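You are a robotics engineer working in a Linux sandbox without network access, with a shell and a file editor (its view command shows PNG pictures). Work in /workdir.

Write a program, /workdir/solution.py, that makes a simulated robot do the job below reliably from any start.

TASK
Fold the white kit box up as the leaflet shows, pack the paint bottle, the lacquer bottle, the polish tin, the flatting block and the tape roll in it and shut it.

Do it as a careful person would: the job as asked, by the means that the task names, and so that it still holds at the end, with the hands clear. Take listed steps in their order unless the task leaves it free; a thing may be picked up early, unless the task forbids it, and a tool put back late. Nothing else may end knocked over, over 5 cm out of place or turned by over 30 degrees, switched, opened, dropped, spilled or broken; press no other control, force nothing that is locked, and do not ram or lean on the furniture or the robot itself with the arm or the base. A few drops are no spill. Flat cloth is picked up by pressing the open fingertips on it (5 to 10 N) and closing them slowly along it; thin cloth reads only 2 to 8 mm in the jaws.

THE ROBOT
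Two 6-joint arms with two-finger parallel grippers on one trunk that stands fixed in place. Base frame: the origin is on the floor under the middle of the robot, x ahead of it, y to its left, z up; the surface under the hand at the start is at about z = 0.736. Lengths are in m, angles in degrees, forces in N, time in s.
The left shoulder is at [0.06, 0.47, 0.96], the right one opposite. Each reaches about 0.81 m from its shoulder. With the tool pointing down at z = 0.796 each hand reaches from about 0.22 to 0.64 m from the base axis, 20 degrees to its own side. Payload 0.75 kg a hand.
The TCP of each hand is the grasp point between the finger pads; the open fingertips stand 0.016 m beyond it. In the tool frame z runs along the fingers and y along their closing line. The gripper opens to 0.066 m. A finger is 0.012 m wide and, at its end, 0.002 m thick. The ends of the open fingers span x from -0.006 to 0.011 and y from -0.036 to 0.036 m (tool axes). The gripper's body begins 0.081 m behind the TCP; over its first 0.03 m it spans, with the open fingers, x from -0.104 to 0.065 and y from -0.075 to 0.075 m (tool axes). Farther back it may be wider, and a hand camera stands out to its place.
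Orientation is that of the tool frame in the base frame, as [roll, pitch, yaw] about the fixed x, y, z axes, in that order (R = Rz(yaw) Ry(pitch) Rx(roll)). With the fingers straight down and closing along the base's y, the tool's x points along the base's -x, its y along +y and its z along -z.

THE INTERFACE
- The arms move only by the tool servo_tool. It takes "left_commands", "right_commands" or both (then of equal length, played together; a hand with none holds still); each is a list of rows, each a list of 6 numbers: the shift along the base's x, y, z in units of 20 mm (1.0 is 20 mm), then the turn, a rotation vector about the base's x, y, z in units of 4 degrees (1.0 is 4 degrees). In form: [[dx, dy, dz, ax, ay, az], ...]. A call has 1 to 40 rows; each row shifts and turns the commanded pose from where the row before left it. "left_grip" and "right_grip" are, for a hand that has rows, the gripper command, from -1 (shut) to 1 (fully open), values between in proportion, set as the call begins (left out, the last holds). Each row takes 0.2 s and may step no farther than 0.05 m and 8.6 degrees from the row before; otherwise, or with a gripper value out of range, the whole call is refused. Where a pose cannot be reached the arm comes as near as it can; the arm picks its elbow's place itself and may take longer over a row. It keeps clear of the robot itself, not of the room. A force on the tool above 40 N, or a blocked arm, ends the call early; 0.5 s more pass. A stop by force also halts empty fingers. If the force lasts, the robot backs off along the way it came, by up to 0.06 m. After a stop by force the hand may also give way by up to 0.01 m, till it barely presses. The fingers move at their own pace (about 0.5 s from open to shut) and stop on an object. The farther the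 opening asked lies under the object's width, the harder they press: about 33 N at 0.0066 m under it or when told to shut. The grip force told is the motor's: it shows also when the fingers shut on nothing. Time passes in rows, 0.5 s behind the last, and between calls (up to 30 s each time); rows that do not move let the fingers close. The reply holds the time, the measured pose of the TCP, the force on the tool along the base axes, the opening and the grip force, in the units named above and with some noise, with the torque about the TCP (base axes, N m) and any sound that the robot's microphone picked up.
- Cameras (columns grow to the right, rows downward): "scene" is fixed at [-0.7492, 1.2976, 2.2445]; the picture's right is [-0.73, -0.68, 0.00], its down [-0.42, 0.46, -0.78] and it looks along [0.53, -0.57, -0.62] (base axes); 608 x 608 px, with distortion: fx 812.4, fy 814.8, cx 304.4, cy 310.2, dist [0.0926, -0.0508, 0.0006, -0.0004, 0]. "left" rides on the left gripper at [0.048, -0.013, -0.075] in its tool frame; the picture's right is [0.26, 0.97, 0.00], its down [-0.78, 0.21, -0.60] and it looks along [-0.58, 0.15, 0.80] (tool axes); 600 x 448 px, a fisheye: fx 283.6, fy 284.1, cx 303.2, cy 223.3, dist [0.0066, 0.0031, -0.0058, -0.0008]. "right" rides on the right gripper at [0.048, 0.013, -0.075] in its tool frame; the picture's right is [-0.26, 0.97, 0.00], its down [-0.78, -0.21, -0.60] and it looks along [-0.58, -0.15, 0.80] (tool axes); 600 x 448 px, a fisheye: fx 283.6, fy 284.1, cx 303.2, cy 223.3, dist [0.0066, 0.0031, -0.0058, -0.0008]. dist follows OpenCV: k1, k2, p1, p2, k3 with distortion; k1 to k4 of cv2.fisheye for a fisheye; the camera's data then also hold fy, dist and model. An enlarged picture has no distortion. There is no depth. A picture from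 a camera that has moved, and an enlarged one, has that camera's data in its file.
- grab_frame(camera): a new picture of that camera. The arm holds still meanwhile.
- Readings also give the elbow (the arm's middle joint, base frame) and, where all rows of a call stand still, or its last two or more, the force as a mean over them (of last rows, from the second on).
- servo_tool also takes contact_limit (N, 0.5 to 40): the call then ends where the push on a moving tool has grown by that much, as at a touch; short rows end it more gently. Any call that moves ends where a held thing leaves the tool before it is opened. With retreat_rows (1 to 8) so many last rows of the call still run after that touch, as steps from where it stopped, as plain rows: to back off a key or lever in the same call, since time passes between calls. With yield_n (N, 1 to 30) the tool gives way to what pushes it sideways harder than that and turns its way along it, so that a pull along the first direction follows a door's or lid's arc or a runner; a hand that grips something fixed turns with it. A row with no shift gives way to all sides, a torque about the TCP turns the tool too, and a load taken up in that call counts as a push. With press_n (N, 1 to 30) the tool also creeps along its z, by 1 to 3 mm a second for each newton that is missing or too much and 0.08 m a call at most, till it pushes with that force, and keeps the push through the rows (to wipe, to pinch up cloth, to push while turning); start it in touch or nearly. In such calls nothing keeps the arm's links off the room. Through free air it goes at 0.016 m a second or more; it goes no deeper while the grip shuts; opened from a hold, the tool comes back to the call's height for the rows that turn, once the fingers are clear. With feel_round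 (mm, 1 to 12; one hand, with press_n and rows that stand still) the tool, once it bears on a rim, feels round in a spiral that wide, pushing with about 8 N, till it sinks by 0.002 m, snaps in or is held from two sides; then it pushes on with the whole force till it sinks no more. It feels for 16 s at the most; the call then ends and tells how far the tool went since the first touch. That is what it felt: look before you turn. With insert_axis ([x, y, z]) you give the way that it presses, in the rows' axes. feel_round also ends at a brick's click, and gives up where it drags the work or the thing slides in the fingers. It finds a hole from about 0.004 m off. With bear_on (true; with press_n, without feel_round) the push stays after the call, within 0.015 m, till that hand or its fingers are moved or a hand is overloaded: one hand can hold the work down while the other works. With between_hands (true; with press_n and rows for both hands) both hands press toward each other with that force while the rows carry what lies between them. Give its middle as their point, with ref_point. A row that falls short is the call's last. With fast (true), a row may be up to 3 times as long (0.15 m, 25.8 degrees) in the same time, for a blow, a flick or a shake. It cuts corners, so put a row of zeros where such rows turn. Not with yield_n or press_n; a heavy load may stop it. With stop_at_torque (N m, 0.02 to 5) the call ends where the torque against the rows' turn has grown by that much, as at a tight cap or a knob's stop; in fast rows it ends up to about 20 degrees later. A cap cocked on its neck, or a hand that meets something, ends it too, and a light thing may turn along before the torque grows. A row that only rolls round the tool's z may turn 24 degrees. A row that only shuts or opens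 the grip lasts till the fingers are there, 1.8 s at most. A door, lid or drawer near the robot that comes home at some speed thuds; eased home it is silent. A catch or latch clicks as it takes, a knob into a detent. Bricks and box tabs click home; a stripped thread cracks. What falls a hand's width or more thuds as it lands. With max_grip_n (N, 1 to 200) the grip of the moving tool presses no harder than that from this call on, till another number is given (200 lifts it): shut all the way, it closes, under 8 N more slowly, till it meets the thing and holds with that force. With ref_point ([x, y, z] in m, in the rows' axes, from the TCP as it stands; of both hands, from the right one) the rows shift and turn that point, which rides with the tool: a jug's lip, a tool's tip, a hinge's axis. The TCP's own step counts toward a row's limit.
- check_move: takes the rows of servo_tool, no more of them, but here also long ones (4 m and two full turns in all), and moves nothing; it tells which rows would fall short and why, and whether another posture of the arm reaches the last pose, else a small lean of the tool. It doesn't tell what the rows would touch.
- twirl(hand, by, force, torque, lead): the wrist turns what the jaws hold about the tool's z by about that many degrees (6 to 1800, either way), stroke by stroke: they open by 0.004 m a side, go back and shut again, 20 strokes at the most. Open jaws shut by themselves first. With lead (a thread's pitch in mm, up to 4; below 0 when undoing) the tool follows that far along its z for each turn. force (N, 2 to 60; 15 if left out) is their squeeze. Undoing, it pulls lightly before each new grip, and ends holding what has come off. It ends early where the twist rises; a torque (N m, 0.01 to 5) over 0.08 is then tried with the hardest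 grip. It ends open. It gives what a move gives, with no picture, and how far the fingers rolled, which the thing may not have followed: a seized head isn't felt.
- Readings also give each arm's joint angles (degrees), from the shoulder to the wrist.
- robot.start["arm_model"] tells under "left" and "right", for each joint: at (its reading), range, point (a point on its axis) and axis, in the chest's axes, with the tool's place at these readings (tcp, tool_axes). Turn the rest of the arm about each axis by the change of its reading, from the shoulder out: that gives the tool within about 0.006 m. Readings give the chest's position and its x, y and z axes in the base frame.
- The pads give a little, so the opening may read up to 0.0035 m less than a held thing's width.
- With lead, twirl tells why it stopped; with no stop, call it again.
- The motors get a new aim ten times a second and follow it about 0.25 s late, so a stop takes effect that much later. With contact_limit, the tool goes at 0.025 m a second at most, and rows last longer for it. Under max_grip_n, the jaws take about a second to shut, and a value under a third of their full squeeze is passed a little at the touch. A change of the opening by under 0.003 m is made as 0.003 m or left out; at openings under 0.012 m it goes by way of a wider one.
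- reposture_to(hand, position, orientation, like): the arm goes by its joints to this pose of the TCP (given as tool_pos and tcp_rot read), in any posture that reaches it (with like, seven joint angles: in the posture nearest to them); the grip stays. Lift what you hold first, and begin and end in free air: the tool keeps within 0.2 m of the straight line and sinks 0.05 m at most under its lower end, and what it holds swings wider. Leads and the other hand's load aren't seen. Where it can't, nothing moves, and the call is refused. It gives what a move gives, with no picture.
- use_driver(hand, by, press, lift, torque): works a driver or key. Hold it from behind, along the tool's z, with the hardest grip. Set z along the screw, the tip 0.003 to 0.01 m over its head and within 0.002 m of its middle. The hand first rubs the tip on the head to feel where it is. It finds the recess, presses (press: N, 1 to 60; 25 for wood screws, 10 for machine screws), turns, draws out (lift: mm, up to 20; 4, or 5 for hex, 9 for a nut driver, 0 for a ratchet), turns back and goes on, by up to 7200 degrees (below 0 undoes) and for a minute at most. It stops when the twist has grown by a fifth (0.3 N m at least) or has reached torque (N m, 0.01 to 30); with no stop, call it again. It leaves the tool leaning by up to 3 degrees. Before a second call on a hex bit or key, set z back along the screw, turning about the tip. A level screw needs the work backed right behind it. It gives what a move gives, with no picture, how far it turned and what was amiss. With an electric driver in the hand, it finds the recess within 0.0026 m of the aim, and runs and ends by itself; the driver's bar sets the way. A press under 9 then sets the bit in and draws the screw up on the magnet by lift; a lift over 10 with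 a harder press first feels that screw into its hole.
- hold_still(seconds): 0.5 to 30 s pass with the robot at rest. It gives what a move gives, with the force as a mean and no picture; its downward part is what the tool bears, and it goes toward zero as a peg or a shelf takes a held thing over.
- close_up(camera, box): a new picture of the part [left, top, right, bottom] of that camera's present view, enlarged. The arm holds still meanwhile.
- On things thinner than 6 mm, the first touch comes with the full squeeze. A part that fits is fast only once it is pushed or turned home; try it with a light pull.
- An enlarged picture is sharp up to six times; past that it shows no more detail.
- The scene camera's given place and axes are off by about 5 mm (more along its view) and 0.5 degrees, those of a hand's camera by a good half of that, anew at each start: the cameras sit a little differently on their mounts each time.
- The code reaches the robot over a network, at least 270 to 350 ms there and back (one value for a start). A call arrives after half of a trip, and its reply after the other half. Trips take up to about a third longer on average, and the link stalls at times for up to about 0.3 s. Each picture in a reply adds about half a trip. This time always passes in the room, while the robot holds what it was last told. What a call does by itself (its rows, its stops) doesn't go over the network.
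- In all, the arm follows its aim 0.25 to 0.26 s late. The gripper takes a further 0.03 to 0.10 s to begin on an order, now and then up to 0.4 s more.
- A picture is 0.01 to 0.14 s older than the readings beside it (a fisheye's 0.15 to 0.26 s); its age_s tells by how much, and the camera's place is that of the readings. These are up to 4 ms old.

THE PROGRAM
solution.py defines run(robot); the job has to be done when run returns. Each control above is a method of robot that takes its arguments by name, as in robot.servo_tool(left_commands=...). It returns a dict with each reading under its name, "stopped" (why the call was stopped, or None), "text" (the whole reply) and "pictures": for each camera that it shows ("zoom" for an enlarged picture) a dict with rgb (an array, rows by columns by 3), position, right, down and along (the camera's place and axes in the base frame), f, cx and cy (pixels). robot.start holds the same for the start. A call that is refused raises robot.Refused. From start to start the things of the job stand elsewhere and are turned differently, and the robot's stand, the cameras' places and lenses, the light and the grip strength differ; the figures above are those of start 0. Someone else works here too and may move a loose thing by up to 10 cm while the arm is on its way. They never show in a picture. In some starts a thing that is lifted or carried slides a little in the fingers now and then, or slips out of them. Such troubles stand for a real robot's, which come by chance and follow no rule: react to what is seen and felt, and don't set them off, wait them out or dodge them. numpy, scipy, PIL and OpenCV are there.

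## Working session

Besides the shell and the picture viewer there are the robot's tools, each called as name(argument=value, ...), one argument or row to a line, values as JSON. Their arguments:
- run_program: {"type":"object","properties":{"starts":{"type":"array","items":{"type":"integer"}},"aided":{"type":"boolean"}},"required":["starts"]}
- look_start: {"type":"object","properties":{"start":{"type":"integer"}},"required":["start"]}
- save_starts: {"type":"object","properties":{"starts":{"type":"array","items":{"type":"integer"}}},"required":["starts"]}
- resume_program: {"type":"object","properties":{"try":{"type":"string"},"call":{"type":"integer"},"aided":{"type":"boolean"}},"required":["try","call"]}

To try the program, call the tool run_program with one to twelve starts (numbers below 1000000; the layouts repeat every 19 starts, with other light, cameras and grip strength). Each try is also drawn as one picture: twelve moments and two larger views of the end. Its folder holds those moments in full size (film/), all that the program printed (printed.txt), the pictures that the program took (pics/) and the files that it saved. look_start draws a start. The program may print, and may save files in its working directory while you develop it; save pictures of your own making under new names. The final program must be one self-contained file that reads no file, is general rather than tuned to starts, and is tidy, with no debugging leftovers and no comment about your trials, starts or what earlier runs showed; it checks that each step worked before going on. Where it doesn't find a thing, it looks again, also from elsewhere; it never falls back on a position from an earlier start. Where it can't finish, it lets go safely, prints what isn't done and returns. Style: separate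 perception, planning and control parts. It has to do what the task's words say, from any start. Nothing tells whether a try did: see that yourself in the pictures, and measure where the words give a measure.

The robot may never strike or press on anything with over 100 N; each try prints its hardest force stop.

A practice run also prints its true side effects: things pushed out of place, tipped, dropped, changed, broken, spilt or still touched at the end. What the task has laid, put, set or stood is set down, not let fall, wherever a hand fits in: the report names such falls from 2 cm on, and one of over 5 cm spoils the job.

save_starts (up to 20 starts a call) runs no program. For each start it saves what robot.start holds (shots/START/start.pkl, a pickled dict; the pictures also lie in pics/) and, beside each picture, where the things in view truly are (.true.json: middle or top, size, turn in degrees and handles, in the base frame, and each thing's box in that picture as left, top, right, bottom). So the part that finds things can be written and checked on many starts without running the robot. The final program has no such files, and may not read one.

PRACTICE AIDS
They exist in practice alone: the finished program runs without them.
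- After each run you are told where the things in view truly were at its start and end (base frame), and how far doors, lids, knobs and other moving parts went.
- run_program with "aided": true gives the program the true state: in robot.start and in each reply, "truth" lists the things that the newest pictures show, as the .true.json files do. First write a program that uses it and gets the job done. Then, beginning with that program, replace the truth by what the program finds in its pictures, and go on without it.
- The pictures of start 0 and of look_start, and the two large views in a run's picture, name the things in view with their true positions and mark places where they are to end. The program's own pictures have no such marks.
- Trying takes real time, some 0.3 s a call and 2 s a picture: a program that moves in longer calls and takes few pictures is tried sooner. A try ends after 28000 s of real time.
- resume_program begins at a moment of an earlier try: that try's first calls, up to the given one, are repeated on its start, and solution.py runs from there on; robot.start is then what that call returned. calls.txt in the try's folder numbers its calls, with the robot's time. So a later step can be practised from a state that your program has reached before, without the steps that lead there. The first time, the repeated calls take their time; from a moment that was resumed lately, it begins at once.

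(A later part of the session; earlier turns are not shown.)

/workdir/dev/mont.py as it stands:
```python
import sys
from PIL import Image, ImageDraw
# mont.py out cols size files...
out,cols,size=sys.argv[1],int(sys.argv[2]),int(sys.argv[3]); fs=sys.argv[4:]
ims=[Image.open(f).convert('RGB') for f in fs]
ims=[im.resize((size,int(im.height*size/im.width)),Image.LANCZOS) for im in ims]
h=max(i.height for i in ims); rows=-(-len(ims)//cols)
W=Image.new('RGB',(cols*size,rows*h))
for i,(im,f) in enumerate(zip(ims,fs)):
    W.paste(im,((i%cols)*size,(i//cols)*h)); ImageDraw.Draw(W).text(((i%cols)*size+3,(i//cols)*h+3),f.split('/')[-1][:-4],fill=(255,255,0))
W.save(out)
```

run_program(
  starts=[3,5,8,13,14,15,18,1],
  aided=true,
)

```text
start 3: the program ran to its end; ended at 96 s after 63 calls; force stops 0; side effects: none; picture: runs/056_start3/film.png
truly, at the start (base frame, m): white kit box middle [0.446, 0.1, 0.742], turned -4.0 degrees; paint bottle middle [0.381, -0.228, 0.751], turned 158.0 degrees; white kit box inside top [0.446, 0.102, 0.743], turned -4.0 degrees; lacquer bottle middle [0.485, -0.271, 0.751], turned 11.0 degrees; polish tin middle [0.605, -0.165, 0.75], turned -48.0 degrees; flatting block middle [0.305, 0.55, 0.75], turned -27.0 degrees; tape roll middle [0.417, 0.528, 0.749], turned -5.0 degrees; white kit box left back ear middle [0.331, 0.219, 0.742], turned to 0.0 degrees (shut 90.0, open 0.0); white kit box back wall middle [0.453, 0.212, 0.742], turned to -0.0 degrees (shut 90.0, open 0.0); white kit box left side middle [0.324, 0.108, 0.742], turned to 0.0 degrees (shut 90.0, open 0.0); white kit box left lid wing middle [0.348, 0.329, 0.742], turned to 0.0 degrees (shut 90.0, open 0.0); white kit box lid middle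 [0.459, 0.319, 0.742], turned to 0.0 degrees (shut 90.0, open 0.0); white kit box right back ear middle [0.574, 0.204, 0.742], turned to 0.0 degrees (shut 90.0, open 0.0); white kit box left front ear middle [0.317, -0.005, 0.742], turned to -0.0 degrees (shut 90.0, open 0.0); white kit box right lid wing middle [0.571, 0.315, 0.742], turned to 0.0 degrees (shut 90.0, open 0.0); white kit box lid flap middle [0.466, 0.421, 0.742], turned to 0.0 degrees (shut 90.0, open 0.0)
truly, at the end (base frame, m): white kit box middle [0.446, 0.1, 0.742], turned -4.0 degrees; paint bottle middle [0.381, -0.228, 0.751], turned 158.0 degrees; white kit box inside top [0.446, 0.102, 0.743], turned -4.0 degrees; lacquer bottle middle [0.485, -0.271, 0.751], turned 11.0 degrees; polish tin middle [0.605, -0.165, 0.75], turned -48.0 degrees; flatting block middle [0.305, 0.55, 0.75], turned -27.0 degrees; tape roll middle [0.417, 0.528, 0.749], turned -5.0 degrees; white kit box left lid wing middle [0.348, 0.329, 0.742], turned to 0.0 degrees (shut 90.0, open 0.0); white kit box left back ear middle [0.331, 0.219, 0.742], turned to 0.0 degrees (shut 90.0, open 0.0); white kit box lid middle [0.459, 0.319, 0.742], turned to 0.0 degrees (shut 90.0, open 0.0); white kit box back wall middle [0.453, 0.212, 0.742], turned to -0.0 degrees (shut 90.0, open 0.0); white kit box lid flap middle [0.466, 0.421, 0.742], turned to 0.0 degrees (shut 90.0, open 0.0); white kit box left side middle [0.324, 0.108, 0.742], turned to 0.0 degrees (shut 90.0, open 0.0); white kit box right lid wing middle [0.571, 0.315, 0.742], turned to 0.0 degrees (shut 90.0, open 0.0); white kit box right back ear middle [0.574, 0.204, 0.742], turned to 0.0 degrees (shut 90.0, open 0.0); white kit box inner wall middle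 [0.435, -0.069, 0.742], turned to -0.0 degrees (shut 90.0, open 0.0)
truly, parts that move: white kit box left back ear turns from 90 (shut) to 0 (open) degrees: 0 at the start, 0 to 0 on the way, 0 at the end; white kit box back wall turns from 90 (shut) to 0 (open) degrees: -0 at the start, -0 to -0 on the way, -0 at the end; white kit box left side turns from 90 (shut) to 0 (open) degrees: 0 at the start, 0 to 0 on the way, 0 at the end; white kit box left lid wing turns from 90 (shut) to 0 (open) degrees: 0 at the start, 0 to 0 on the way, 0 at the end; white kit box lid turns from 90 (shut) to 0 (open) degrees: 0 at the start, 0 to 0 on the way, 0 at the end; white kit box right back ear turns from 90 (shut) to 0 (open) degrees: 0 at the start, 0 to 0 on the way, 0 at the end; white kit box left front ear turns from 90 (shut) to 0 (open) degrees: -0 at the start, -0 to -0 on the way, -0 at the end; white kit box right lid wing turns from 90 (shut) to 0 (open) degrees: 0 at the start, 0 to 0 on the way, 0 at the end

start 5: the program ran to its end; ended at 100 s after 63 calls; force stops 0; side effects: none; picture: runs/056_start5/film.png
truly, at the start (base frame, m): white kit box middle [0.435, -0.19, 0.75], turned -11.0 degrees; paint bottle middle [0.242, -0.477, 0.76], turned 154.0 degrees; white kit box inside top [0.435, -0.189, 0.752], turned -11.0 degrees; lacquer bottle middle [0.476, -0.443, 0.76], turned 23.0 degrees; polish tin middle [0.425, -0.591, 0.759], turned -169.0 degrees; flatting block middle [0.481, 0.206, 0.759], turned 172.0 degrees; tape roll middle [0.366, 0.233, 0.758], turned 41.0 degrees; white kit box left lid wing middle [0.37, 0.05, 0.75], turned to 0.0 degrees (shut 90.0, open 0.0); white kit box left back ear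 middle [0.338, -0.056, 0.75], turned to 0.0 degrees (shut 90.0, open 0.0); white kit box lid middle [0.479, 0.025, 0.75], turned to 0.0 degrees (shut 90.0, open 0.0); white kit box back wall middle [0.457, -0.08, 0.75], turned to -0.0 degrees (shut 90.0, open 0.0); white kit box left side middle [0.315, -0.166, 0.75], turned to 0.0 degrees (shut 90.0, open 0.0); white kit box inner wall middle [0.402, -0.356, 0.75], turned to -0.0 degrees (shut 90.0, open 0.0); white kit box left front ear middle [0.293, -0.276, 0.75], turned to -0.0 degrees (shut 90.0, open 0.0); white kit box wall top middle [0.407, -0.329, 0.75], turned to -0.0 degrees (shut 90.0, open 0.0); white kit box lid flap middle [0.499, 0.125, 0.75], turned to 0.0 degrees (shut 90.0, open 0.0)
truly, at the end (base frame, m): white kit box middle [0.435, -0.19, 0.75], turned -11.0 degrees; paint bottle middle [0.242, -0.477, 0.76], turned 154.0 degrees; white kit box inside top [0.435, -0.189, 0.752], turned -11.0 degrees; lacquer bottle middle [0.476, -0.443, 0.76], turned 23.0 degrees; polish tin middle [0.425, -0.591, 0.759], turned -169.0 degrees; flatting block middle [0.481, 0.206, 0.759], turned 172.0 degrees; tape roll middle [0.366, 0.233, 0.758], turned 41.0 degrees; white kit box front wall middle [0.413, -0.3, 0.75], turned to -0.0 degrees (shut 90.0, open 0.0); white kit box wall top middle [0.407, -0.329, 0.75], turned to -0.0 degrees (shut 90.0, open 0.0); white kit box inner wall middle [0.402, -0.356, 0.75], turned to -0.0 degrees (shut 90.0, open 0.0); white kit box left front ear middle [0.293, -0.276, 0.75], turned to -0.0 degrees (shut 90.0, open 0.0); white kit box left side middle [0.315, -0.166, 0.75], turned to 0.0 degrees (shut 90.0, open 0.0); white kit box right front ear middle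 [0.533, -0.325, 0.75], turned to -0.0 degrees (shut 90.0, open 0.0); white kit box right side middle [0.555, -0.214, 0.75], turned to 0.0 degrees (shut 90.0, open 0.0); white kit box lid flap middle [0.499, 0.125, 0.75], turned to 0.0 degrees (shut 90.0, open 0.0); white kit box back wall middle [0.457, -0.08, 0.75], turned to -0.0 degrees (shut 90.0, open 0.0)
truly, parts that move: white kit box left lid wing turns from 90 (shut) to 0 (open) degrees: 0 at the start, 0 to 0 on the way, 0 at the end; white kit box left back ear turns from 90 (shut) to 0 (open) degrees: 0 at the start, 0 to 0 on the way, 0 at the end; white kit box lid turns from 90 (shut) to 0 (open) degrees: 0 at the start, 0 to 0 on the way, 0 at the end; white kit box back wall turns from 90 (shut) to 0 (open) degrees: -0 at the start, -0 to -0 on the way, -0 at the end; white kit box left side turns from 90 (shut) to 0 (open) degrees: 0 at the start, 0 to 0 on the way, 0 at the end; white kit box inner wall turns from 90 (shut) to 0 (open) degrees: -0 at the start, -0 to -0 on the way, -0 at the end; white kit box left front ear turns from 90 (shut) to 0 (open) degrees: -0 at the start, -0 to -0 on the way, -0 at the end; white kit box wall top turns from 90 (shut) to 0 (open) degrees: -0 at the start, -0 to -0 on the way, -0 at the end

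start 8: the program ran to its end; ended at 92 s after 61 calls; force stops 0; side effects: none; picture: runs/056_start8/film.png
truly, at the start (base frame, m): white kit box middle [0.488, -0.014, 0.734], turned 179.0 degrees; paint bottle middle [0.297, -0.326, 0.743], turned 13.0 degrees; white kit box inside top [0.488, -0.016, 0.735], turned 179.0 degrees; lacquer bottle middle [0.553, -0.424, 0.743], turned 93.0 degrees; polish tin middle [0.366, -0.42, 0.742], turned 127.0 degrees; flatting block middle [0.403, 0.297, 0.742], turned -30.0 degrees; tape roll middle [0.574, 0.3, 0.741], turned -81.0 degrees; white kit box right lid wing middle [0.372, -0.234, 0.734], turned to 0.0 degrees (shut 90.0, open 0.0); white kit box lid middle [0.484, -0.233, 0.734], turned to 0.0 degrees (shut 90.0, open 0.0); white kit box lid flap middle [0.482, -0.336, 0.734], turned to 0.0 degrees (shut 90.0, open 0.0); white kit box back wall middle [0.486, -0.126, 0.734], turned to -0.0 degrees (shut 90.0, open 0.0); white kit box right back ear middle [0.364, -0.123, 0.734], turned to 0.0 degrees (shut 90.0, open 0.0); white kit box right front ear middle [0.368, 0.101, 0.734], turned to -0.0 degrees (shut 90.0, open 0.0); white kit box left lid wing middle [0.595, -0.239, 0.734], turned to 0.0 degrees (shut 90.0, open 0.0); white kit box right side middle [0.366, -0.011, 0.734], turned to 0.0 degrees (shut 90.0, open 0.0); white kit box front wall middle [0.49, 0.098, 0.734], turned to -0.0 degrees (shut 90.0, open 0.0)
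truly, at the end (base frame, m): white kit box middle [0.488, -0.014, 0.734], turned 179.0 degrees; paint bottle middle [0.297, -0.326, 0.743], turned 13.0 degrees; white kit box inside top [0.488, -0.016, 0.735], turned 179.0 degrees; lacquer bottle middle [0.47, -0.422, 0.743], turned 95.0 degrees; polish tin middle [0.366, -0.42, 0.742], turned 127.0 degrees; flatting block middle [0.403, 0.297, 0.742], turned -30.0 degrees; tape roll middle [0.574, 0.3, 0.741], turned -81.0 degrees; white kit box right lid wing middle [0.372, -0.234, 0.734], turned to 0.0 degrees (shut 90.0, open 0.0); white kit box lid middle [0.484, -0.233, 0.734], turned to 0.0 degrees (shut 90.0, open 0.0); white kit box lid flap middle [0.482, -0.336, 0.734], turned to 0.0 degrees (shut 90.0, open 0.0); white kit box right back ear middle [0.364, -0.123, 0.734], turned to 0.0 degrees (shut 90.0, open 0.0); white kit box inner wall middle [0.492, 0.156, 0.734], turned to -0.0 degrees (shut 90.0, open 0.0); white kit box right front ear middle [0.368, 0.101, 0.734], turned to -0.0 degrees (shut 90.0, open 0.0); white kit box wall top middle [0.491, 0.127, 0.734], turned to -0.0 degrees (shut 90.0, open 0.0); white kit box back wall middle [0.486, -0.126, 0.734], turned to -0.0 degrees (shut 90.0, open 0.0); white kit box front wall middle [0.49, 0.098, 0.734], turned to -0.0 degrees (shut 90.0, open 0.0)
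truly, parts that move: white kit box right lid wing turns from 90 (shut) to 0 (open) degrees: 0 at the start, 0 to 0 on the way, 0 at the end; white kit box lid turns from 90 (shut) to 0 (open) degrees: 0 at the start, 0 to 0 on the way, 0 at the end; white kit box lid flap turns from 90 (shut) to 0 (open) degrees: 0 at the start, 0 to 0 on the way, 0 at the end; white kit box back wall turns from 90 (shut) to 0 (open) degrees: -0 at the start, -0 to -0 on the way, -0 at the end; white kit box right back ear turns from 90 (shut) to 0 (open) degrees: 0 at the start, 0 to 0 on the way, 0 at the end; white kit box right front ear turns from 90 (shut) to 0 (open) degrees: -0 at the start, -0 to -0 on the way, -0 at the end; white kit box left lid wing turns from 90 (shut) to 0 (open) degrees: 0 at the start, 0 to 0 on the way, 0 at the end; white kit box right side turns from 90 (shut) to 0 (open) degrees: 0 at the start, 0 to 0 on the way, 0 at the end

start 13: the program ran to its end; ended at 94 s after 61 calls; force stops 0; side effects: none; picture: runs/056_start13/film.png
truly, at the start (base frame, m): white kit box middle [0.424, -0.05, 0.74], turned -22.0 degrees; paint bottle middle [0.351, -0.291, 0.75], turned 68.0 degrees; white kit box inside top [0.425, -0.048, 0.742], turned -22.0 degrees; lacquer bottle middle [0.287, -0.436, 0.75], turned -127.0 degrees; polish tin middle [0.369, -0.424, 0.749], turned 167.0 degrees; flatting block middle [0.471, 0.481, 0.749], turned 176.0 degrees; tape roll middle [0.548, 0.385, 0.748], turned -167.0 degrees; white kit box inner wall middle [0.362, -0.207, 0.74], turned to -0.0 degrees (shut 90.0, open 0.0); white kit box wall top middle [0.372, -0.181, 0.74], turned to -0.0 degrees (shut 90.0, open 0.0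); white kit box front wall middle [0.383, -0.154, 0.74], turned to -0.0 degrees (shut 90.0, open 0.0); white kit box right front ear middle [0.496, -0.199, 0.74], turned to -0.0 degrees (shut 90.0, open 0.0); white kit box left back ear middle [0.352, 0.099, 0.74], turned to 0.0 degrees (shut 90.0, open 0.0); white kit box left front ear middle [0.269, -0.11, 0.74], turned to -0.0 degrees (shut 90.0, open 0.0); white kit box left lid wing middle [0.402, 0.198, 0.74], turned to 0.0 degrees (shut 90.0, open 0.0); white kit box right side middle [0.538, -0.095, 0.74], turned to 0.0 degrees (shut 90.0, open 0.0); white kit box left side middle [0.31, -0.005, 0.74], turned to 0.0 degrees (shut 90.0, open 0.0)
truly, at the end (base frame, m): white kit box middle [0.424, -0.05, 0.74], turned -22.0 degrees; paint bottle middle [0.351, -0.291, 0.75], turned 68.0 degrees; white kit box inside top [0.425, -0.048, 0.742], turned -22.0 degrees; lacquer bottle middle [0.287, -0.436, 0.75], turned -127.0 degrees; polish tin middle [0.369, -0.424, 0.749], turned 167.0 degrees; flatting block middle [0.471, 0.481, 0.749], turned 176.0 degrees; tape roll middle [0.548, 0.385, 0.748], turned -167.0 degrees; white kit box inner wall middle [0.362, -0.207, 0.74], turned to -0.0 degrees (shut 90.0, open 0.0); white kit box left lid wing middle [0.402, 0.198, 0.74], turned to 0.0 degrees (shut 90.0, open 0.0); white kit box wall top middle [0.372, -0.181, 0.74], turned to -0.0 degrees (shut 90.0, open 0.0); white kit box front wall middle [0.383, -0.154, 0.74], turned to -0.0 degrees (shut 90.0, open 0.0); white kit box right front ear middle [0.496, -0.199, 0.74], turned to -0.0 degrees (shut 90.0, open 0.0); white kit box lid flap middle [0.542, 0.25, 0.74], turned to 0.0 degrees (shut 90.0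, open 0.0); white kit box lid middle [0.504, 0.154, 0.74], turned to 0.0 degrees (shut 90.0, open 0.0); white kit box left back ear middle [0.352, 0.099, 0.74], turned to 0.0 degrees (shut 90.0, open 0.0); white kit box left front ear middle [0.269, -0.11, 0.74], turned to -0.0 degrees (shut 90.0, open 0.0)
truly, parts that move: white kit box inner wall turns from 90 (shut) to 0 (open) degrees: -0 at the start, -0 to -0 on the way, -0 at the end; white kit box wall top turns from 90 (shut) to 0 (open) degrees: -0 at the start, -0 to -0 on the way, -0 at the end; white kit box front wall turns from 90 (shut) to 0 (open) degrees: -0 at the start, -0 to -0 on the way, -0 at the end; white kit box right front ear turns from 90 (shut) to 0 (open) degrees: -0 at the start, -0 to -0 on the way, -0 at the end; white kit box left back ear turns from 90 (shut) to 0 (open) degrees: 0 at the start, 0 to 0 on the way, 0 at the end; white kit box left front ear turns from 90 (shut) to 0 (open) degrees: -0 at the start, -0 to -0 on the way, -0 at the end; white kit box left lid wing turns from 90 (shut) to 0 (open) degrees: 0 at the start, 0 to 0 on the way, 0 at the end; white kit box right side turns from 90 (shut) to 0 (open) degrees: 0 at the start, 0 to 0 on the way, 0 at the end

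start 14: the program ran to its end; ended at 96 s after 61 calls; force stops 0; side effects: none; picture: runs/056_start14/film.png
truly, at the start (base frame, m): white kit box middle [0.463, -0.107, 0.732], turned 3.0 degrees; paint bottle middle [0.318, -0.362, 0.741], turned 102.0 degrees; white kit box inside top [0.463, -0.105, 0.733], turned 3.0 degrees; lacquer bottle middle [0.516, -0.416, 0.741], turned 152.0 degrees; polish tin middle [0.422, -0.408, 0.74], turned -71.0 degrees; flatting block middle [0.538, 0.394, 0.74], turned -17.0 degrees; tape roll middle [0.324, 0.201, 0.739], turned -45.0 degrees; white kit box left lid wing middle [0.34, 0.11, 0.732], turned to 0.0 degrees (shut 90.0, open 0.0); white kit box left back ear middle [0.336, -0.001, 0.732], turned to 0.0 degrees (shut 90.0, open 0.0); white kit box lid middle [0.452, 0.112, 0.732], turned to 0.0 degrees (shut 90.0, open 0.0); white kit box back wall middle [0.457, 0.005, 0.732], turned to -0.0 degrees (shut 90.0, open 0.0); white kit box left front ear middle [0.347, -0.225, 0.732], turned to -0.0 degrees (shut 90.0, open 0.0); white kit box inner wall middle [0.471, -0.276, 0.732], turned to -0.0 degrees (shut 90.0, open 0.0); white kit box wall top middle [0.47, -0.248, 0.732], turned to -0.0 degrees (shut 90.0, open 0.0); white kit box front wall middle [0.469, -0.219, 0.732], turned to -0.0 degrees (shut 90.0, open 0.0); white kit box left side middle [0.341, -0.113, 0.732], turned to 0.0 degrees (shut 90.0, open 0.0)
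truly, at the end (base frame, m): white kit box middle [0.463, -0.107, 0.732], turned 3.0 degrees; paint bottle middle [0.318, -0.362, 0.741], turned 102.0 degrees; white kit box inside top [0.463, -0.105, 0.733], turned 3.0 degrees; lacquer bottle middle [0.516, -0.416, 0.741], turned 152.0 degrees; polish tin middle [0.422, -0.408, 0.74], turned -71.0 degrees; flatting block middle [0.538, 0.394, 0.74], turned -17.0 degrees; tape roll middle [0.324, 0.201, 0.739], turned -45.0 degrees; white kit box left front ear middle [0.347, -0.225, 0.732], turned to -0.0 degrees (shut 90.0, open 0.0); white kit box inner wall middle [0.471, -0.276, 0.732], turned to -0.0 degrees (shut 90.0, open 0.0); white kit box wall top middle [0.47, -0.248, 0.732], turned to -0.0 degrees (shut 90.0, open 0.0); white kit box lid flap middle [0.447, 0.214, 0.732], turned to 0.0 degrees (shut 90.0, open 0.0); white kit box front wall middle [0.469, -0.219, 0.732], turned to -0.0 degrees (shut 90.0, open 0.0); white kit box left side middle [0.341, -0.113, 0.732], turned to 0.0 degrees (shut 90.0, open 0.0); white kit box left lid wing middle [0.34, 0.11, 0.732], turned to 0.0 degrees (shut 90.0, open 0.0); white kit box lid middle [0.452, 0.112, 0.732], turned to 0.0 degrees (shut 90.0, open 0.0); white kit box right front ear middle [0.59, -0.213, 0.732], turned to -0.0 degrees (shut 90.0, open 0.0)
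truly, parts that move: white kit box left lid wing turns from 90 (shut) to 0 (open) degrees: 0 at the start, 0 to 0 on the way, 0 at the end; white kit box left back ear turns from 90 (shut) to 0 (open) degrees: 0 at the start, 0 to 0 on the way, 0 at the end; white kit box lid turns from 90 (shut) to 0 (open) degrees: 0 at the start, 0 to 0 on the way, 0 at the end; white kit box back wall turns from 90 (shut) to 0 (open) degrees: -0 at the start, -0 to -0 on the way, -0 at the end; white kit box left front ear turns from 90 (shut) to 0 (open) degrees: -0 at the start, -0 to -0 on the way, -0 at the end; white kit box inner wall turns from 90 (shut) to 0 (open) degrees: -0 at the start, -0 to -0 on the way, -0 at the end; white kit box wall top turns from 90 (shut) to 0 (open) degrees: -0 at the start, -0 to -0 on the way, -0 at the end; white kit box front wall turns from 90 (shut) to 0 (open) degrees: -0 at the start, -0 to -0 on the way, -0 at the end

start 15: the program ran to its end; ended at 91 s after 61 calls; force stops 0; side effects: none; picture: runs/056_start15/film.png
truly, at the start (base frame, m): white kit box middle [0.523, -0.022, 0.751], turned 9.0 degrees; paint bottle middle [0.422, -0.35, 0.761], turned -122.0 degrees; white kit box inside top [0.522, -0.021, 0.753], turned 9.0 degrees; lacquer bottle middle [0.568, -0.415, 0.761], turned 169.0 degrees; polish tin middle [0.625, -0.28, 0.76], turned -45.0 degrees; flatting block middle [0.531, 0.389, 0.76], turned 123.0 degrees; tape roll middle [0.643, 0.414, 0.759], turned 48.0 degrees; white kit box left lid wing middle [0.378, 0.181, 0.751], turned to 0.0 degrees (shut 90.0, open 0.0); white kit box left back ear middle [0.385, 0.07, 0.751], turned to 0.0 degrees (shut 90.0, open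 0.0); white kit box lid middle [0.489, 0.195, 0.751], turned to -0.0 degrees (shut 90.0, open 0.0); white kit box inner wall middle [0.548, -0.19, 0.751], turned to -0.0 degrees (shut 90.0, open 0.0); white kit box back wall middle [0.506, 0.089, 0.751], turned to -0.0 degrees (shut 90.0, open 0.0); white kit box left front ear middle [0.419, -0.152, 0.751], turned to -0.0 degrees (shut 90.0, open 0.0); white kit box lid flap middle [0.474, 0.296, 0.751], turned to 0.0 degrees (shut 90.0, open 0.0); white kit box wall top middle [0.544, -0.162, 0.751], turned to -0.0 degrees (shut 90.0, open 0.0); white kit box front wall middle [0.54, -0.133, 0.751], turned to -0.0 degrees (shut 90.0, open 0.0)
truly, at the end (base frame, m): white kit box middle [0.523, -0.022, 0.751], turned 9.0 degrees; paint bottle middle [0.422, -0.35, 0.761], turned -122.0 degrees; white kit box inside top [0.522, -0.021, 0.753], turned 9.0 degrees; lacquer bottle middle [0.568, -0.415, 0.761], turned 169.0 degrees; polish tin middle [0.625, -0.28, 0.76], turned -45.0 degrees; flatting block middle [0.531, 0.389, 0.76], turned 123.0 degrees; tape roll middle [0.643, 0.414, 0.759], turned 48.0 degrees; white kit box left lid wing middle [0.378, 0.181, 0.751], turned to 0.0 degrees (shut 90.0, open 0.0); white kit box lid flap middle [0.474, 0.296, 0.751], turned to 0.0 degrees (shut 90.0, open 0.0); white kit box left front ear middle [0.419, -0.152, 0.751], turned to -0.0 degrees (shut 90.0, open 0.0); white kit box lid middle [0.489, 0.195, 0.751], turned to -0.0 degrees (shut 90.0, open 0.0); white kit box inner wall middle [0.548, -0.19, 0.751], turned to -0.0 degrees (shut 90.0, open 0.0); white kit box wall top middle [0.544, -0.162, 0.751], turned to -0.0 degrees (shut 90.0, open 0.0); white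 kit box left back ear middle [0.385, 0.07, 0.751], turned to 0.0 degrees (shut 90.0, open 0.0); white kit box front wall middle [0.54, -0.133, 0.751], turned to -0.0 degrees (shut 90.0, open 0.0); white kit box back wall middle [0.506, 0.089, 0.751], turned to -0.0 degrees (shut 90.0, open 0.0)
truly, parts that move: white kit box left lid wing turns from 90 (shut) to 0 (open) degrees: 0 at the start, 0 to 0 on the way, 0 at the end; white kit box left back ear turns from 90 (shut) to 0 (open) degrees: 0 at the start, 0 to 0 on the way, 0 at the end; white kit box lid turns from 90 (shut) to 0 (open) degrees: -0 at the start, -0 to -0 on the way, -0 at the end; white kit box inner wall turns from 90 (shut) to 0 (open) degrees: -0 at the start, -0 to -0 on the way, -0 at the end; white kit box back wall turns from 90 (shut) to 0 (open) degrees: -0 at the start, -0 to -0 on the way, -0 at the end; white kit box left front ear turns from 90 (shut) to 0 (open) degrees: -0 at the start, -0 to -0 on the way, -0 at the end; white kit box lid flap turns from 90 (shut) to 0 (open) degrees: 0 at the start, 0 to 0 on the way, 0 at the end; white kit box wall top turns from 90 (shut) to 0 (open) degrees: -0 at the start, -0 to -0 on the way, -0 at the end

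start 18: the program ran to its end; ended at 104 s after 65 calls; force stops 0; side effects: none; picture: runs/056_start18/film.png
truly, at the start (base frame, m): white kit box middle [0.337, 0.079, 0.732], turned 21.0 degrees; paint bottle middle [0.252, -0.16, 0.741], turned -90.0 degrees; white kit box inside top [0.337, 0.081, 0.733], turned 21.0 degrees; lacquer bottle middle [0.306, -0.273, 0.741], turned -58.0 degrees; polish tin middle [0.484, -0.347, 0.74], turned -75.0 degrees; flatting block middle [0.416, 0.634, 0.74], turned 91.0 degrees; tape roll middle [0.323, 0.558, 0.739], turned -64.0 degrees; white kit box front wall middle [0.377, -0.026, 0.732], turned to -0.0 degrees (shut 90.0, open 0.0); white kit box wall top middle [0.388, -0.053, 0.732], turned to -0.0 degrees (shut 90.0, open 0.0); white kit box inner wall middle [0.398, -0.079, 0.732], turned to -0.0 degrees (shut 90.0, open 0.0); white kit box left front ear middle [0.263, -0.069, 0.732], turned to -0.0 degrees (shut 90.0, open 0.0); white kit box right lid wing middle [0.363, 0.327, 0.732], turned to 0.0 degrees (shut 90.0, open 0.0); white kit box left side middle [0.223, 0.036, 0.732], turned to 0.0 degrees (shut 90.0, open 0.0); white kit box right front ear middle [0.491, 0.017, 0.732], turned to -0.0 degrees (shut 90.0, open 0.0); white kit box right back ear middle [0.412, 0.227, 0.732], turned to 0.0 degrees (shut 90.0, open 0.0); white kit box right side middle [0.452, 0.123, 0.732], turned to 0.0 degrees (shut 90.0, open 0.0)
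truly, at the end (base frame, m): white kit box middle [0.337, 0.079, 0.732], turned 21.0 degrees; paint bottle middle [0.252, -0.16, 0.741], turned -90.0 degrees; white kit box inside top [0.337, 0.081, 0.733], turned 21.0 degrees; lacquer bottle middle [0.306, -0.273, 0.741], turned -58.0 degrees; polish tin middle [0.484, -0.347, 0.74], turned -75.0 degrees; flatting block middle [0.416, 0.634, 0.74], turned 91.0 degrees; tape roll middle [0.323, 0.558, 0.739], turned -64.0 degrees; white kit box right lid wing middle [0.363, 0.327, 0.732], turned to 0.0 degrees (shut 90.0, open 0.0); white kit box right back ear middle [0.412, 0.227, 0.732], turned to 0.0 degrees (shut 90.0, open 0.0); white kit box lid middle [0.26, 0.284, 0.732], turned to -0.0 degrees (shut 90.0, open 0.0); white kit box back wall middle [0.298, 0.184, 0.732], turned to -0.0 degrees (shut 90.0, open 0.0); white kit box right side middle [0.452, 0.123, 0.732], turned to 0.0 degrees (shut 90.0, open 0.0); white kit box lid flap middle [0.223, 0.38, 0.732], turned to 0.0 degrees (shut 90.0, open 0.0); white kit box inner wall middle [0.398, -0.079, 0.732], turned to -0.0 degrees (shut 90.0, open 0.0); white kit box wall top middle [0.388, -0.053, 0.732], turned to -0.0 degrees (shut 90.0, open 0.0); white kit box left lid wing middle [0.154, 0.247, 0.732], turned to 0.0 degrees (shut 90.0, open 0.0)
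truly, parts that move: white kit box front wall turns from 90 (shut) to 0 (open) degrees: -0 at the start, -0 to -0 on the way, -0 at the end; white kit box wall top turns from 90 (shut) to 0 (open) degrees: -0 at the start, -0 to -0 on the way, -0 at the end; white kit box inner wall turns from 90 (shut) to 0 (open) degrees: -0 at the start, -0 to -0 on the way, -0 at the end; white kit box left front ear turns from 90 (shut) to 0 (open) degrees: -0 at the start, -0 to -0 on the way, -0 at the end; white kit box right lid wing turns from 90 (shut) to 0 (open) degrees: 0 at the start, 0 to 0 on the way, 0 at the end; white kit box left side turns from 90 (shut) to 0 (open) degrees: 0 at the start, 0 to 0 on the way, 0 at the end; white kit box right front ear turns from 90 (shut) to 0 (open) degrees: -0 at the start, -0 to -0 on the way, -0 at the end; white kit box right back ear turns from 90 (shut) to 0 (open) degrees: 0 at the start, 0 to 0 on the way, 0 at the end

start 1: the program ran to its end; ended at 95 s after 61 calls; force stops 0; side effects: none; picture: runs/056_start1/film.png
truly, at the start (base frame, m): white kit box middle [0.43, -0.096, 0.747], turned 14.0 degrees; paint bottle middle [0.547, -0.428, 0.757], turned 160.0 degrees; white kit box inside top [0.43, -0.095, 0.749], turned 14.0 degrees; lacquer bottle middle [0.48, -0.359, 0.757], turned 2.0 degrees; polish tin middle [0.674, -0.299, 0.756], turned 50.0 degrees; flatting block middle [0.308, 0.335, 0.756], turned 126.0 degrees; tape roll middle [0.427, 0.452, 0.755], turned 109.0 degrees; white kit box left front ear middle [0.338, -0.234, 0.747], turned to -0.0 degrees (shut 90.0, open 0.0); white kit box inner wall middle [0.47, -0.261, 0.747], turned to -0.0 degrees (shut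 90.0, open 0.0); white kit box wall top middle [0.463, -0.233, 0.747], turned to -0.0 degrees (shut 90.0, open 0.0); white kit box front wall middle [0.456, -0.205, 0.747], turned to -0.0 degrees (shut 90.0, open 0.0); white kit box lid middle [0.378, 0.117, 0.747], turned to 0.0 degrees (shut 90.0, open 0.0); white kit box left lid wing middle [0.269, 0.094, 0.747], turned to 0.0 degrees (shut 90.0, open 0.0); white kit box lid flap middle [0.354, 0.216, 0.747], turned to 0.0 degrees (shut 90.0, open 0.0); white kit box back wall middle [0.403, 0.013, 0.747], turned to -0.0 degrees (shut 90.0, open 0.0); white kit box left side middle [0.311, -0.125, 0.747], turned to 0.0 degrees (shut 90.0, open 0.0)
truly, at the end (base frame, m): white kit box middle [0.43, -0.096, 0.747], turned 14.0 degrees; paint bottle middle [0.547, -0.428, 0.757], turned 160.0 degrees; white kit box inside top [0.43, -0.095, 0.749], turned 14.0 degrees; lacquer bottle middle [0.48, -0.359, 0.757], turned 2.0 degrees; polish tin middle [0.674, -0.299, 0.756], turned 50.0 degrees; flatting block middle [0.308, 0.335, 0.756], turned 126.0 degrees; tape roll middle [0.427, 0.452, 0.755], turned 109.0 degrees; white kit box left front ear middle [0.338, -0.234, 0.747], turned to -0.0 degrees (shut 90.0, open 0.0); white kit box lid flap middle [0.354, 0.216, 0.747], turned to 0.0 degrees (shut 90.0, open 0.0); white kit box inner wall middle [0.47, -0.261, 0.747], turned to -0.0 degrees (shut 90.0, open 0.0); white kit box wall top middle [0.463, -0.233, 0.747], turned to -0.0 degrees (shut 90.0, open 0.0); white kit box front wall middle [0.456, -0.205, 0.747], turned to -0.0 degrees (shut 90.0, open 0.0); white kit box lid middle [0.378, 0.117, 0.747], turned to 0.0 degrees (shut 90.0, open 0.0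); white kit box left side middle [0.311, -0.125, 0.747], turned to 0.0 degrees (shut 90.0, open 0.0); white kit box right lid wing middle [0.486, 0.147, 0.747], turned to 0.0 degrees (shut 90.0, open 0.0); white kit box right front ear middle [0.575, -0.177, 0.747], turned to -0.0 degrees (shut 90.0, open 0.0)
truly, parts that move: white kit box left front ear turns from 90 (shut) to 0 (open) degrees: -0 at the start, -0 to -0 on the way, -0 at the end; white kit box inner wall turns from 90 (shut) to 0 (open) degrees: -0 at the start, -0 to -0 on the way, -0 at the end; white kit box wall top turns from 90 (shut) to 0 (open) degrees: -0 at the start, -0 to -0 on the way, -0 at the end; white kit box front wall turns from 90 (shut) to 0 (open) degrees: -0 at the start, -0 to -0 on the way, -0 at the end; white kit box lid turns from 90 (shut) to 0 (open) degrees: 0 at the start, 0 to 0 on the way, 0 at the end; white kit box left lid wing turns from 90 (shut) to 0 (open) degrees: 0 at the start, 0 to 0 on the way, 0 at the end; white kit box lid flap turns from 90 (shut) to 0 (open) degrees: 0 at the start, 0 to 0 on the way, 0 at the end; white kit box back wall turns from 90 (shut) to 0 (open) degrees: -0 at the start, -0 to -0 on the way, -0 at the end
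```

```bash
cd /workdir; ls runs/056_start3/pics | grep png | head -40; python3 dev/mont.py /tmp/m.png 4 450 $(ls runs/056_start3/pics/*.png | head -16); cat dev/calfit.py dev/calmodel.py
```

```text
000_left.png
000_right.png
000_scene.png
002_left.png
003_right.png
006_left.png
007_right.png
010_left.png
011_right.png
013_left.png
016_left.png
018_left.png
021_left.png
023_left.png
026_left.png
028_left.png
031_left.png
033_left.png
035_left.png
038_left.png
041_left.png
043_left.png
047_right.png
049_right.png
052_right.png
054_right.png
057_right.png
059_right.png
062_right.png
064_right.png
067_right.png
069_right.png
072_right.png
074_right.png
076_right.png
import pickle,sys; sys.path.insert(0,'dev'); from core import *
from scipy.optimize import least_squares
np.set_printoptions(precision=2,suppress=True,linewidth=200)
def truebox(L):
    tr={}
    for l in L:
        for t in l['reply'].get('truth',[]): tr[t['name']]=t
    b=tr['white kit box']; c=np.array(b['centre'])*1e3
    mod={'':(0,0),' back wall':(0,112.2),' front wall':(0,-112.4),' inner wall':(0,-169.6),' lid':(0,219.2),' lid flap':(0,321.6),' left side':(-122.2,0),' right side':(122.2,0),' left lid wing':(-111.9,222.3),' right lid wing':(111.9,222.3),' left front ear':(-122,-112.5),' right front ear':(122,-112.5)}
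    ks=[k for k in mod if 'white kit box'+k in tr]
    f=lambda x:pose([x[0],x[1],c[2]],turn(Z,x[2]))
    x=least_squares(lambda x:np.ravel([apply(f(x),np.r_[mod[k],0])[:2]-np.array(tr['white kit box'+k]['centre'][:2])*1e3 for k in ks]),[c[0],c[1],b['yaw']]).x
    return f(x)
P=np.vstack([e[0] for e in EDGES.values()])+Z*1.5; N=np.vstack([e[1] for e in EDGES.values()])
def se(x): return pose(x[:3],from_rotvec(np.radians(x[3:6])))
def fit(v,B,tip,x0):
    mount=inverse(tip)@v.place; Pw=apply(B,P); Nw=N@B[:3,:3].T
    W=v.rgb.min(2); W=cv2.GaussianBlur(W,(0,0),.6); x=x0.copy(); white=np.percentile(W,92)
    for R in (40,25,15,8,4,3):
        C=tip@se(x)@mount; px=v.project(Pw,C); t=unit(v.project(Pw+np.cross(Z,Nw)*.5,C)-px); n=np.c_[t[:,1],-t[:,0]]
        n*=np.sign(((v.project(Pw+Nw*.5,C)-px)*n).sum(1))[:,None]
        s=np.arange(-R-1,R+1.1,.5); pts=px[:,None]+n[:,None]*s[None,:,None]; pr=v.sample(pts,W)
        g=(pr[:,:-4]-pr[:,4:])*v.shows(pts[:,2:-2],4)
        out=v.sample(pts[:,2:-2]+n[:,None]*7); g=g*(out.max(2)>.4*white)*(pr[:,:-4]>.65*white)
        k=(g*np.exp(-.3*(s[2:-2]/R)**2)).argmax(1); i=np.arange(len(k)); ok=(g[i,k]>.2*white)&(k>0)&(k<g.shape[1]-1)
        k=np.clip(k,1,g.shape[1]-2); sub=.5*(g[i,k-1]-g[i,k+1])/np.minimum(g[i,k-1]-2*g[i,k]+g[i,k+1],-1e-3)
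        m=px+n*(s[2:-2][k]+np.clip(sub,-1,1)*.5)[:,None]
        f=lambda x:np.r_[((v.project(Pw[ok],tip@se(x)@mount)-m[ok])*n[ok]).sum(1),(x-x0)/[10,10,10,5,5,5]*R/8]
        o=least_squares(f,x,loss='cauchy',f_scale=R/6); x=o.x
    e=f(x)[:-6]; cov=np.linalg.inv(o.jac.T@o.jac)
    return x,(np.abs(e)<1).sum(),ok.sum(),np.median(np.abs(e)),np.sqrt(np.diag(cov)),v.project(Pw,tip@se(x)@mount)
if __name__=='__main__':
  for run in sys.argv[1:]:
    L=pickle.load(open(f'runs/{run}/log.pkl','rb')); B=truebox(L); out=[]; ims=[]
    for h in HANDS:
        xs=[np.zeros(6)]
        for l in L:
            if l['pics'] and h in l['pics']:
                a=Arm(h,l['last']); v=View(l['pics'][h]); x,n,n0,e,sd,px=fit(v,B,a.reading,np.median(xs,0))
                if n>.7*n0 and n>100: xs.append(x); out.append((h,a.q,x,sd,a.force))
                if len(sys.argv)==2 and h=='left': print(h[0],np.degrees(a.q).round(),x,n,n0,round(e,2),sd[:3])
                im=v.rgb[...,::-1].astype('u1').copy()
                for p in px: cv2.circle(im,(int(p[0]*8),int(p[1]*8)),6,(0,0,255),-1,cv2.LINE_AA,3)
                ims.append(im)
    pickle.dump(out,open(f'/tmp/cal_{run}.pkl','wb'))
    cv2.imwrite('/tmp/m.png',np.hstack(ims[1:30:14]))
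import pickle,sys; sys.path.insert(0,'dev'); from calfit import *
for run in ('008_start6','008_start12'):
  D=pickle.load(open(f'/tmp/cal_{run}.pkl','rb'))
  for h in HANDS:
    d=[r for r in D if r[0]==h]
    if len(d)<15: continue
    G=[gravity_torque(h,r[1]) for r in d]
    for use in ('off mount','off mount grav','off mount gain','off mount grav back','off mount grav back gain','off mount grav back base'):
        mask=np.concatenate([[k in use]*6 for k in('off','mount','grav','back','gain','base')])
        def res(p):
            x=np.zeros(36); x[mask]=p; o=[]
            for (_,q,e,sd,F),g in zip(d,G):
                T=se(x[30:])@forward(h,q+np.radians(x[:6]+x[12:18]*g+x[18:24]*np.tanh(g/.05)+x[24:30]*(q-d[0][1])))@se(x[6:12])
                s,r=gap(forward(h,q)@se(e),T); o.append(np.r_[s,np.degrees(r)*4])
            return np.r_[np.ravel(o),p*.1]
        p=least_squares(res,np.zeros(mask.sum())).x; e=res(p)[:-len(p)].reshape(-1,6)
        print(run,h,use,'res',e.std(0)/[1,1,1,4,4,4])
        if use in('off mount grav back','off mount grav'): print('    ',*p.reshape(-1,6))
```

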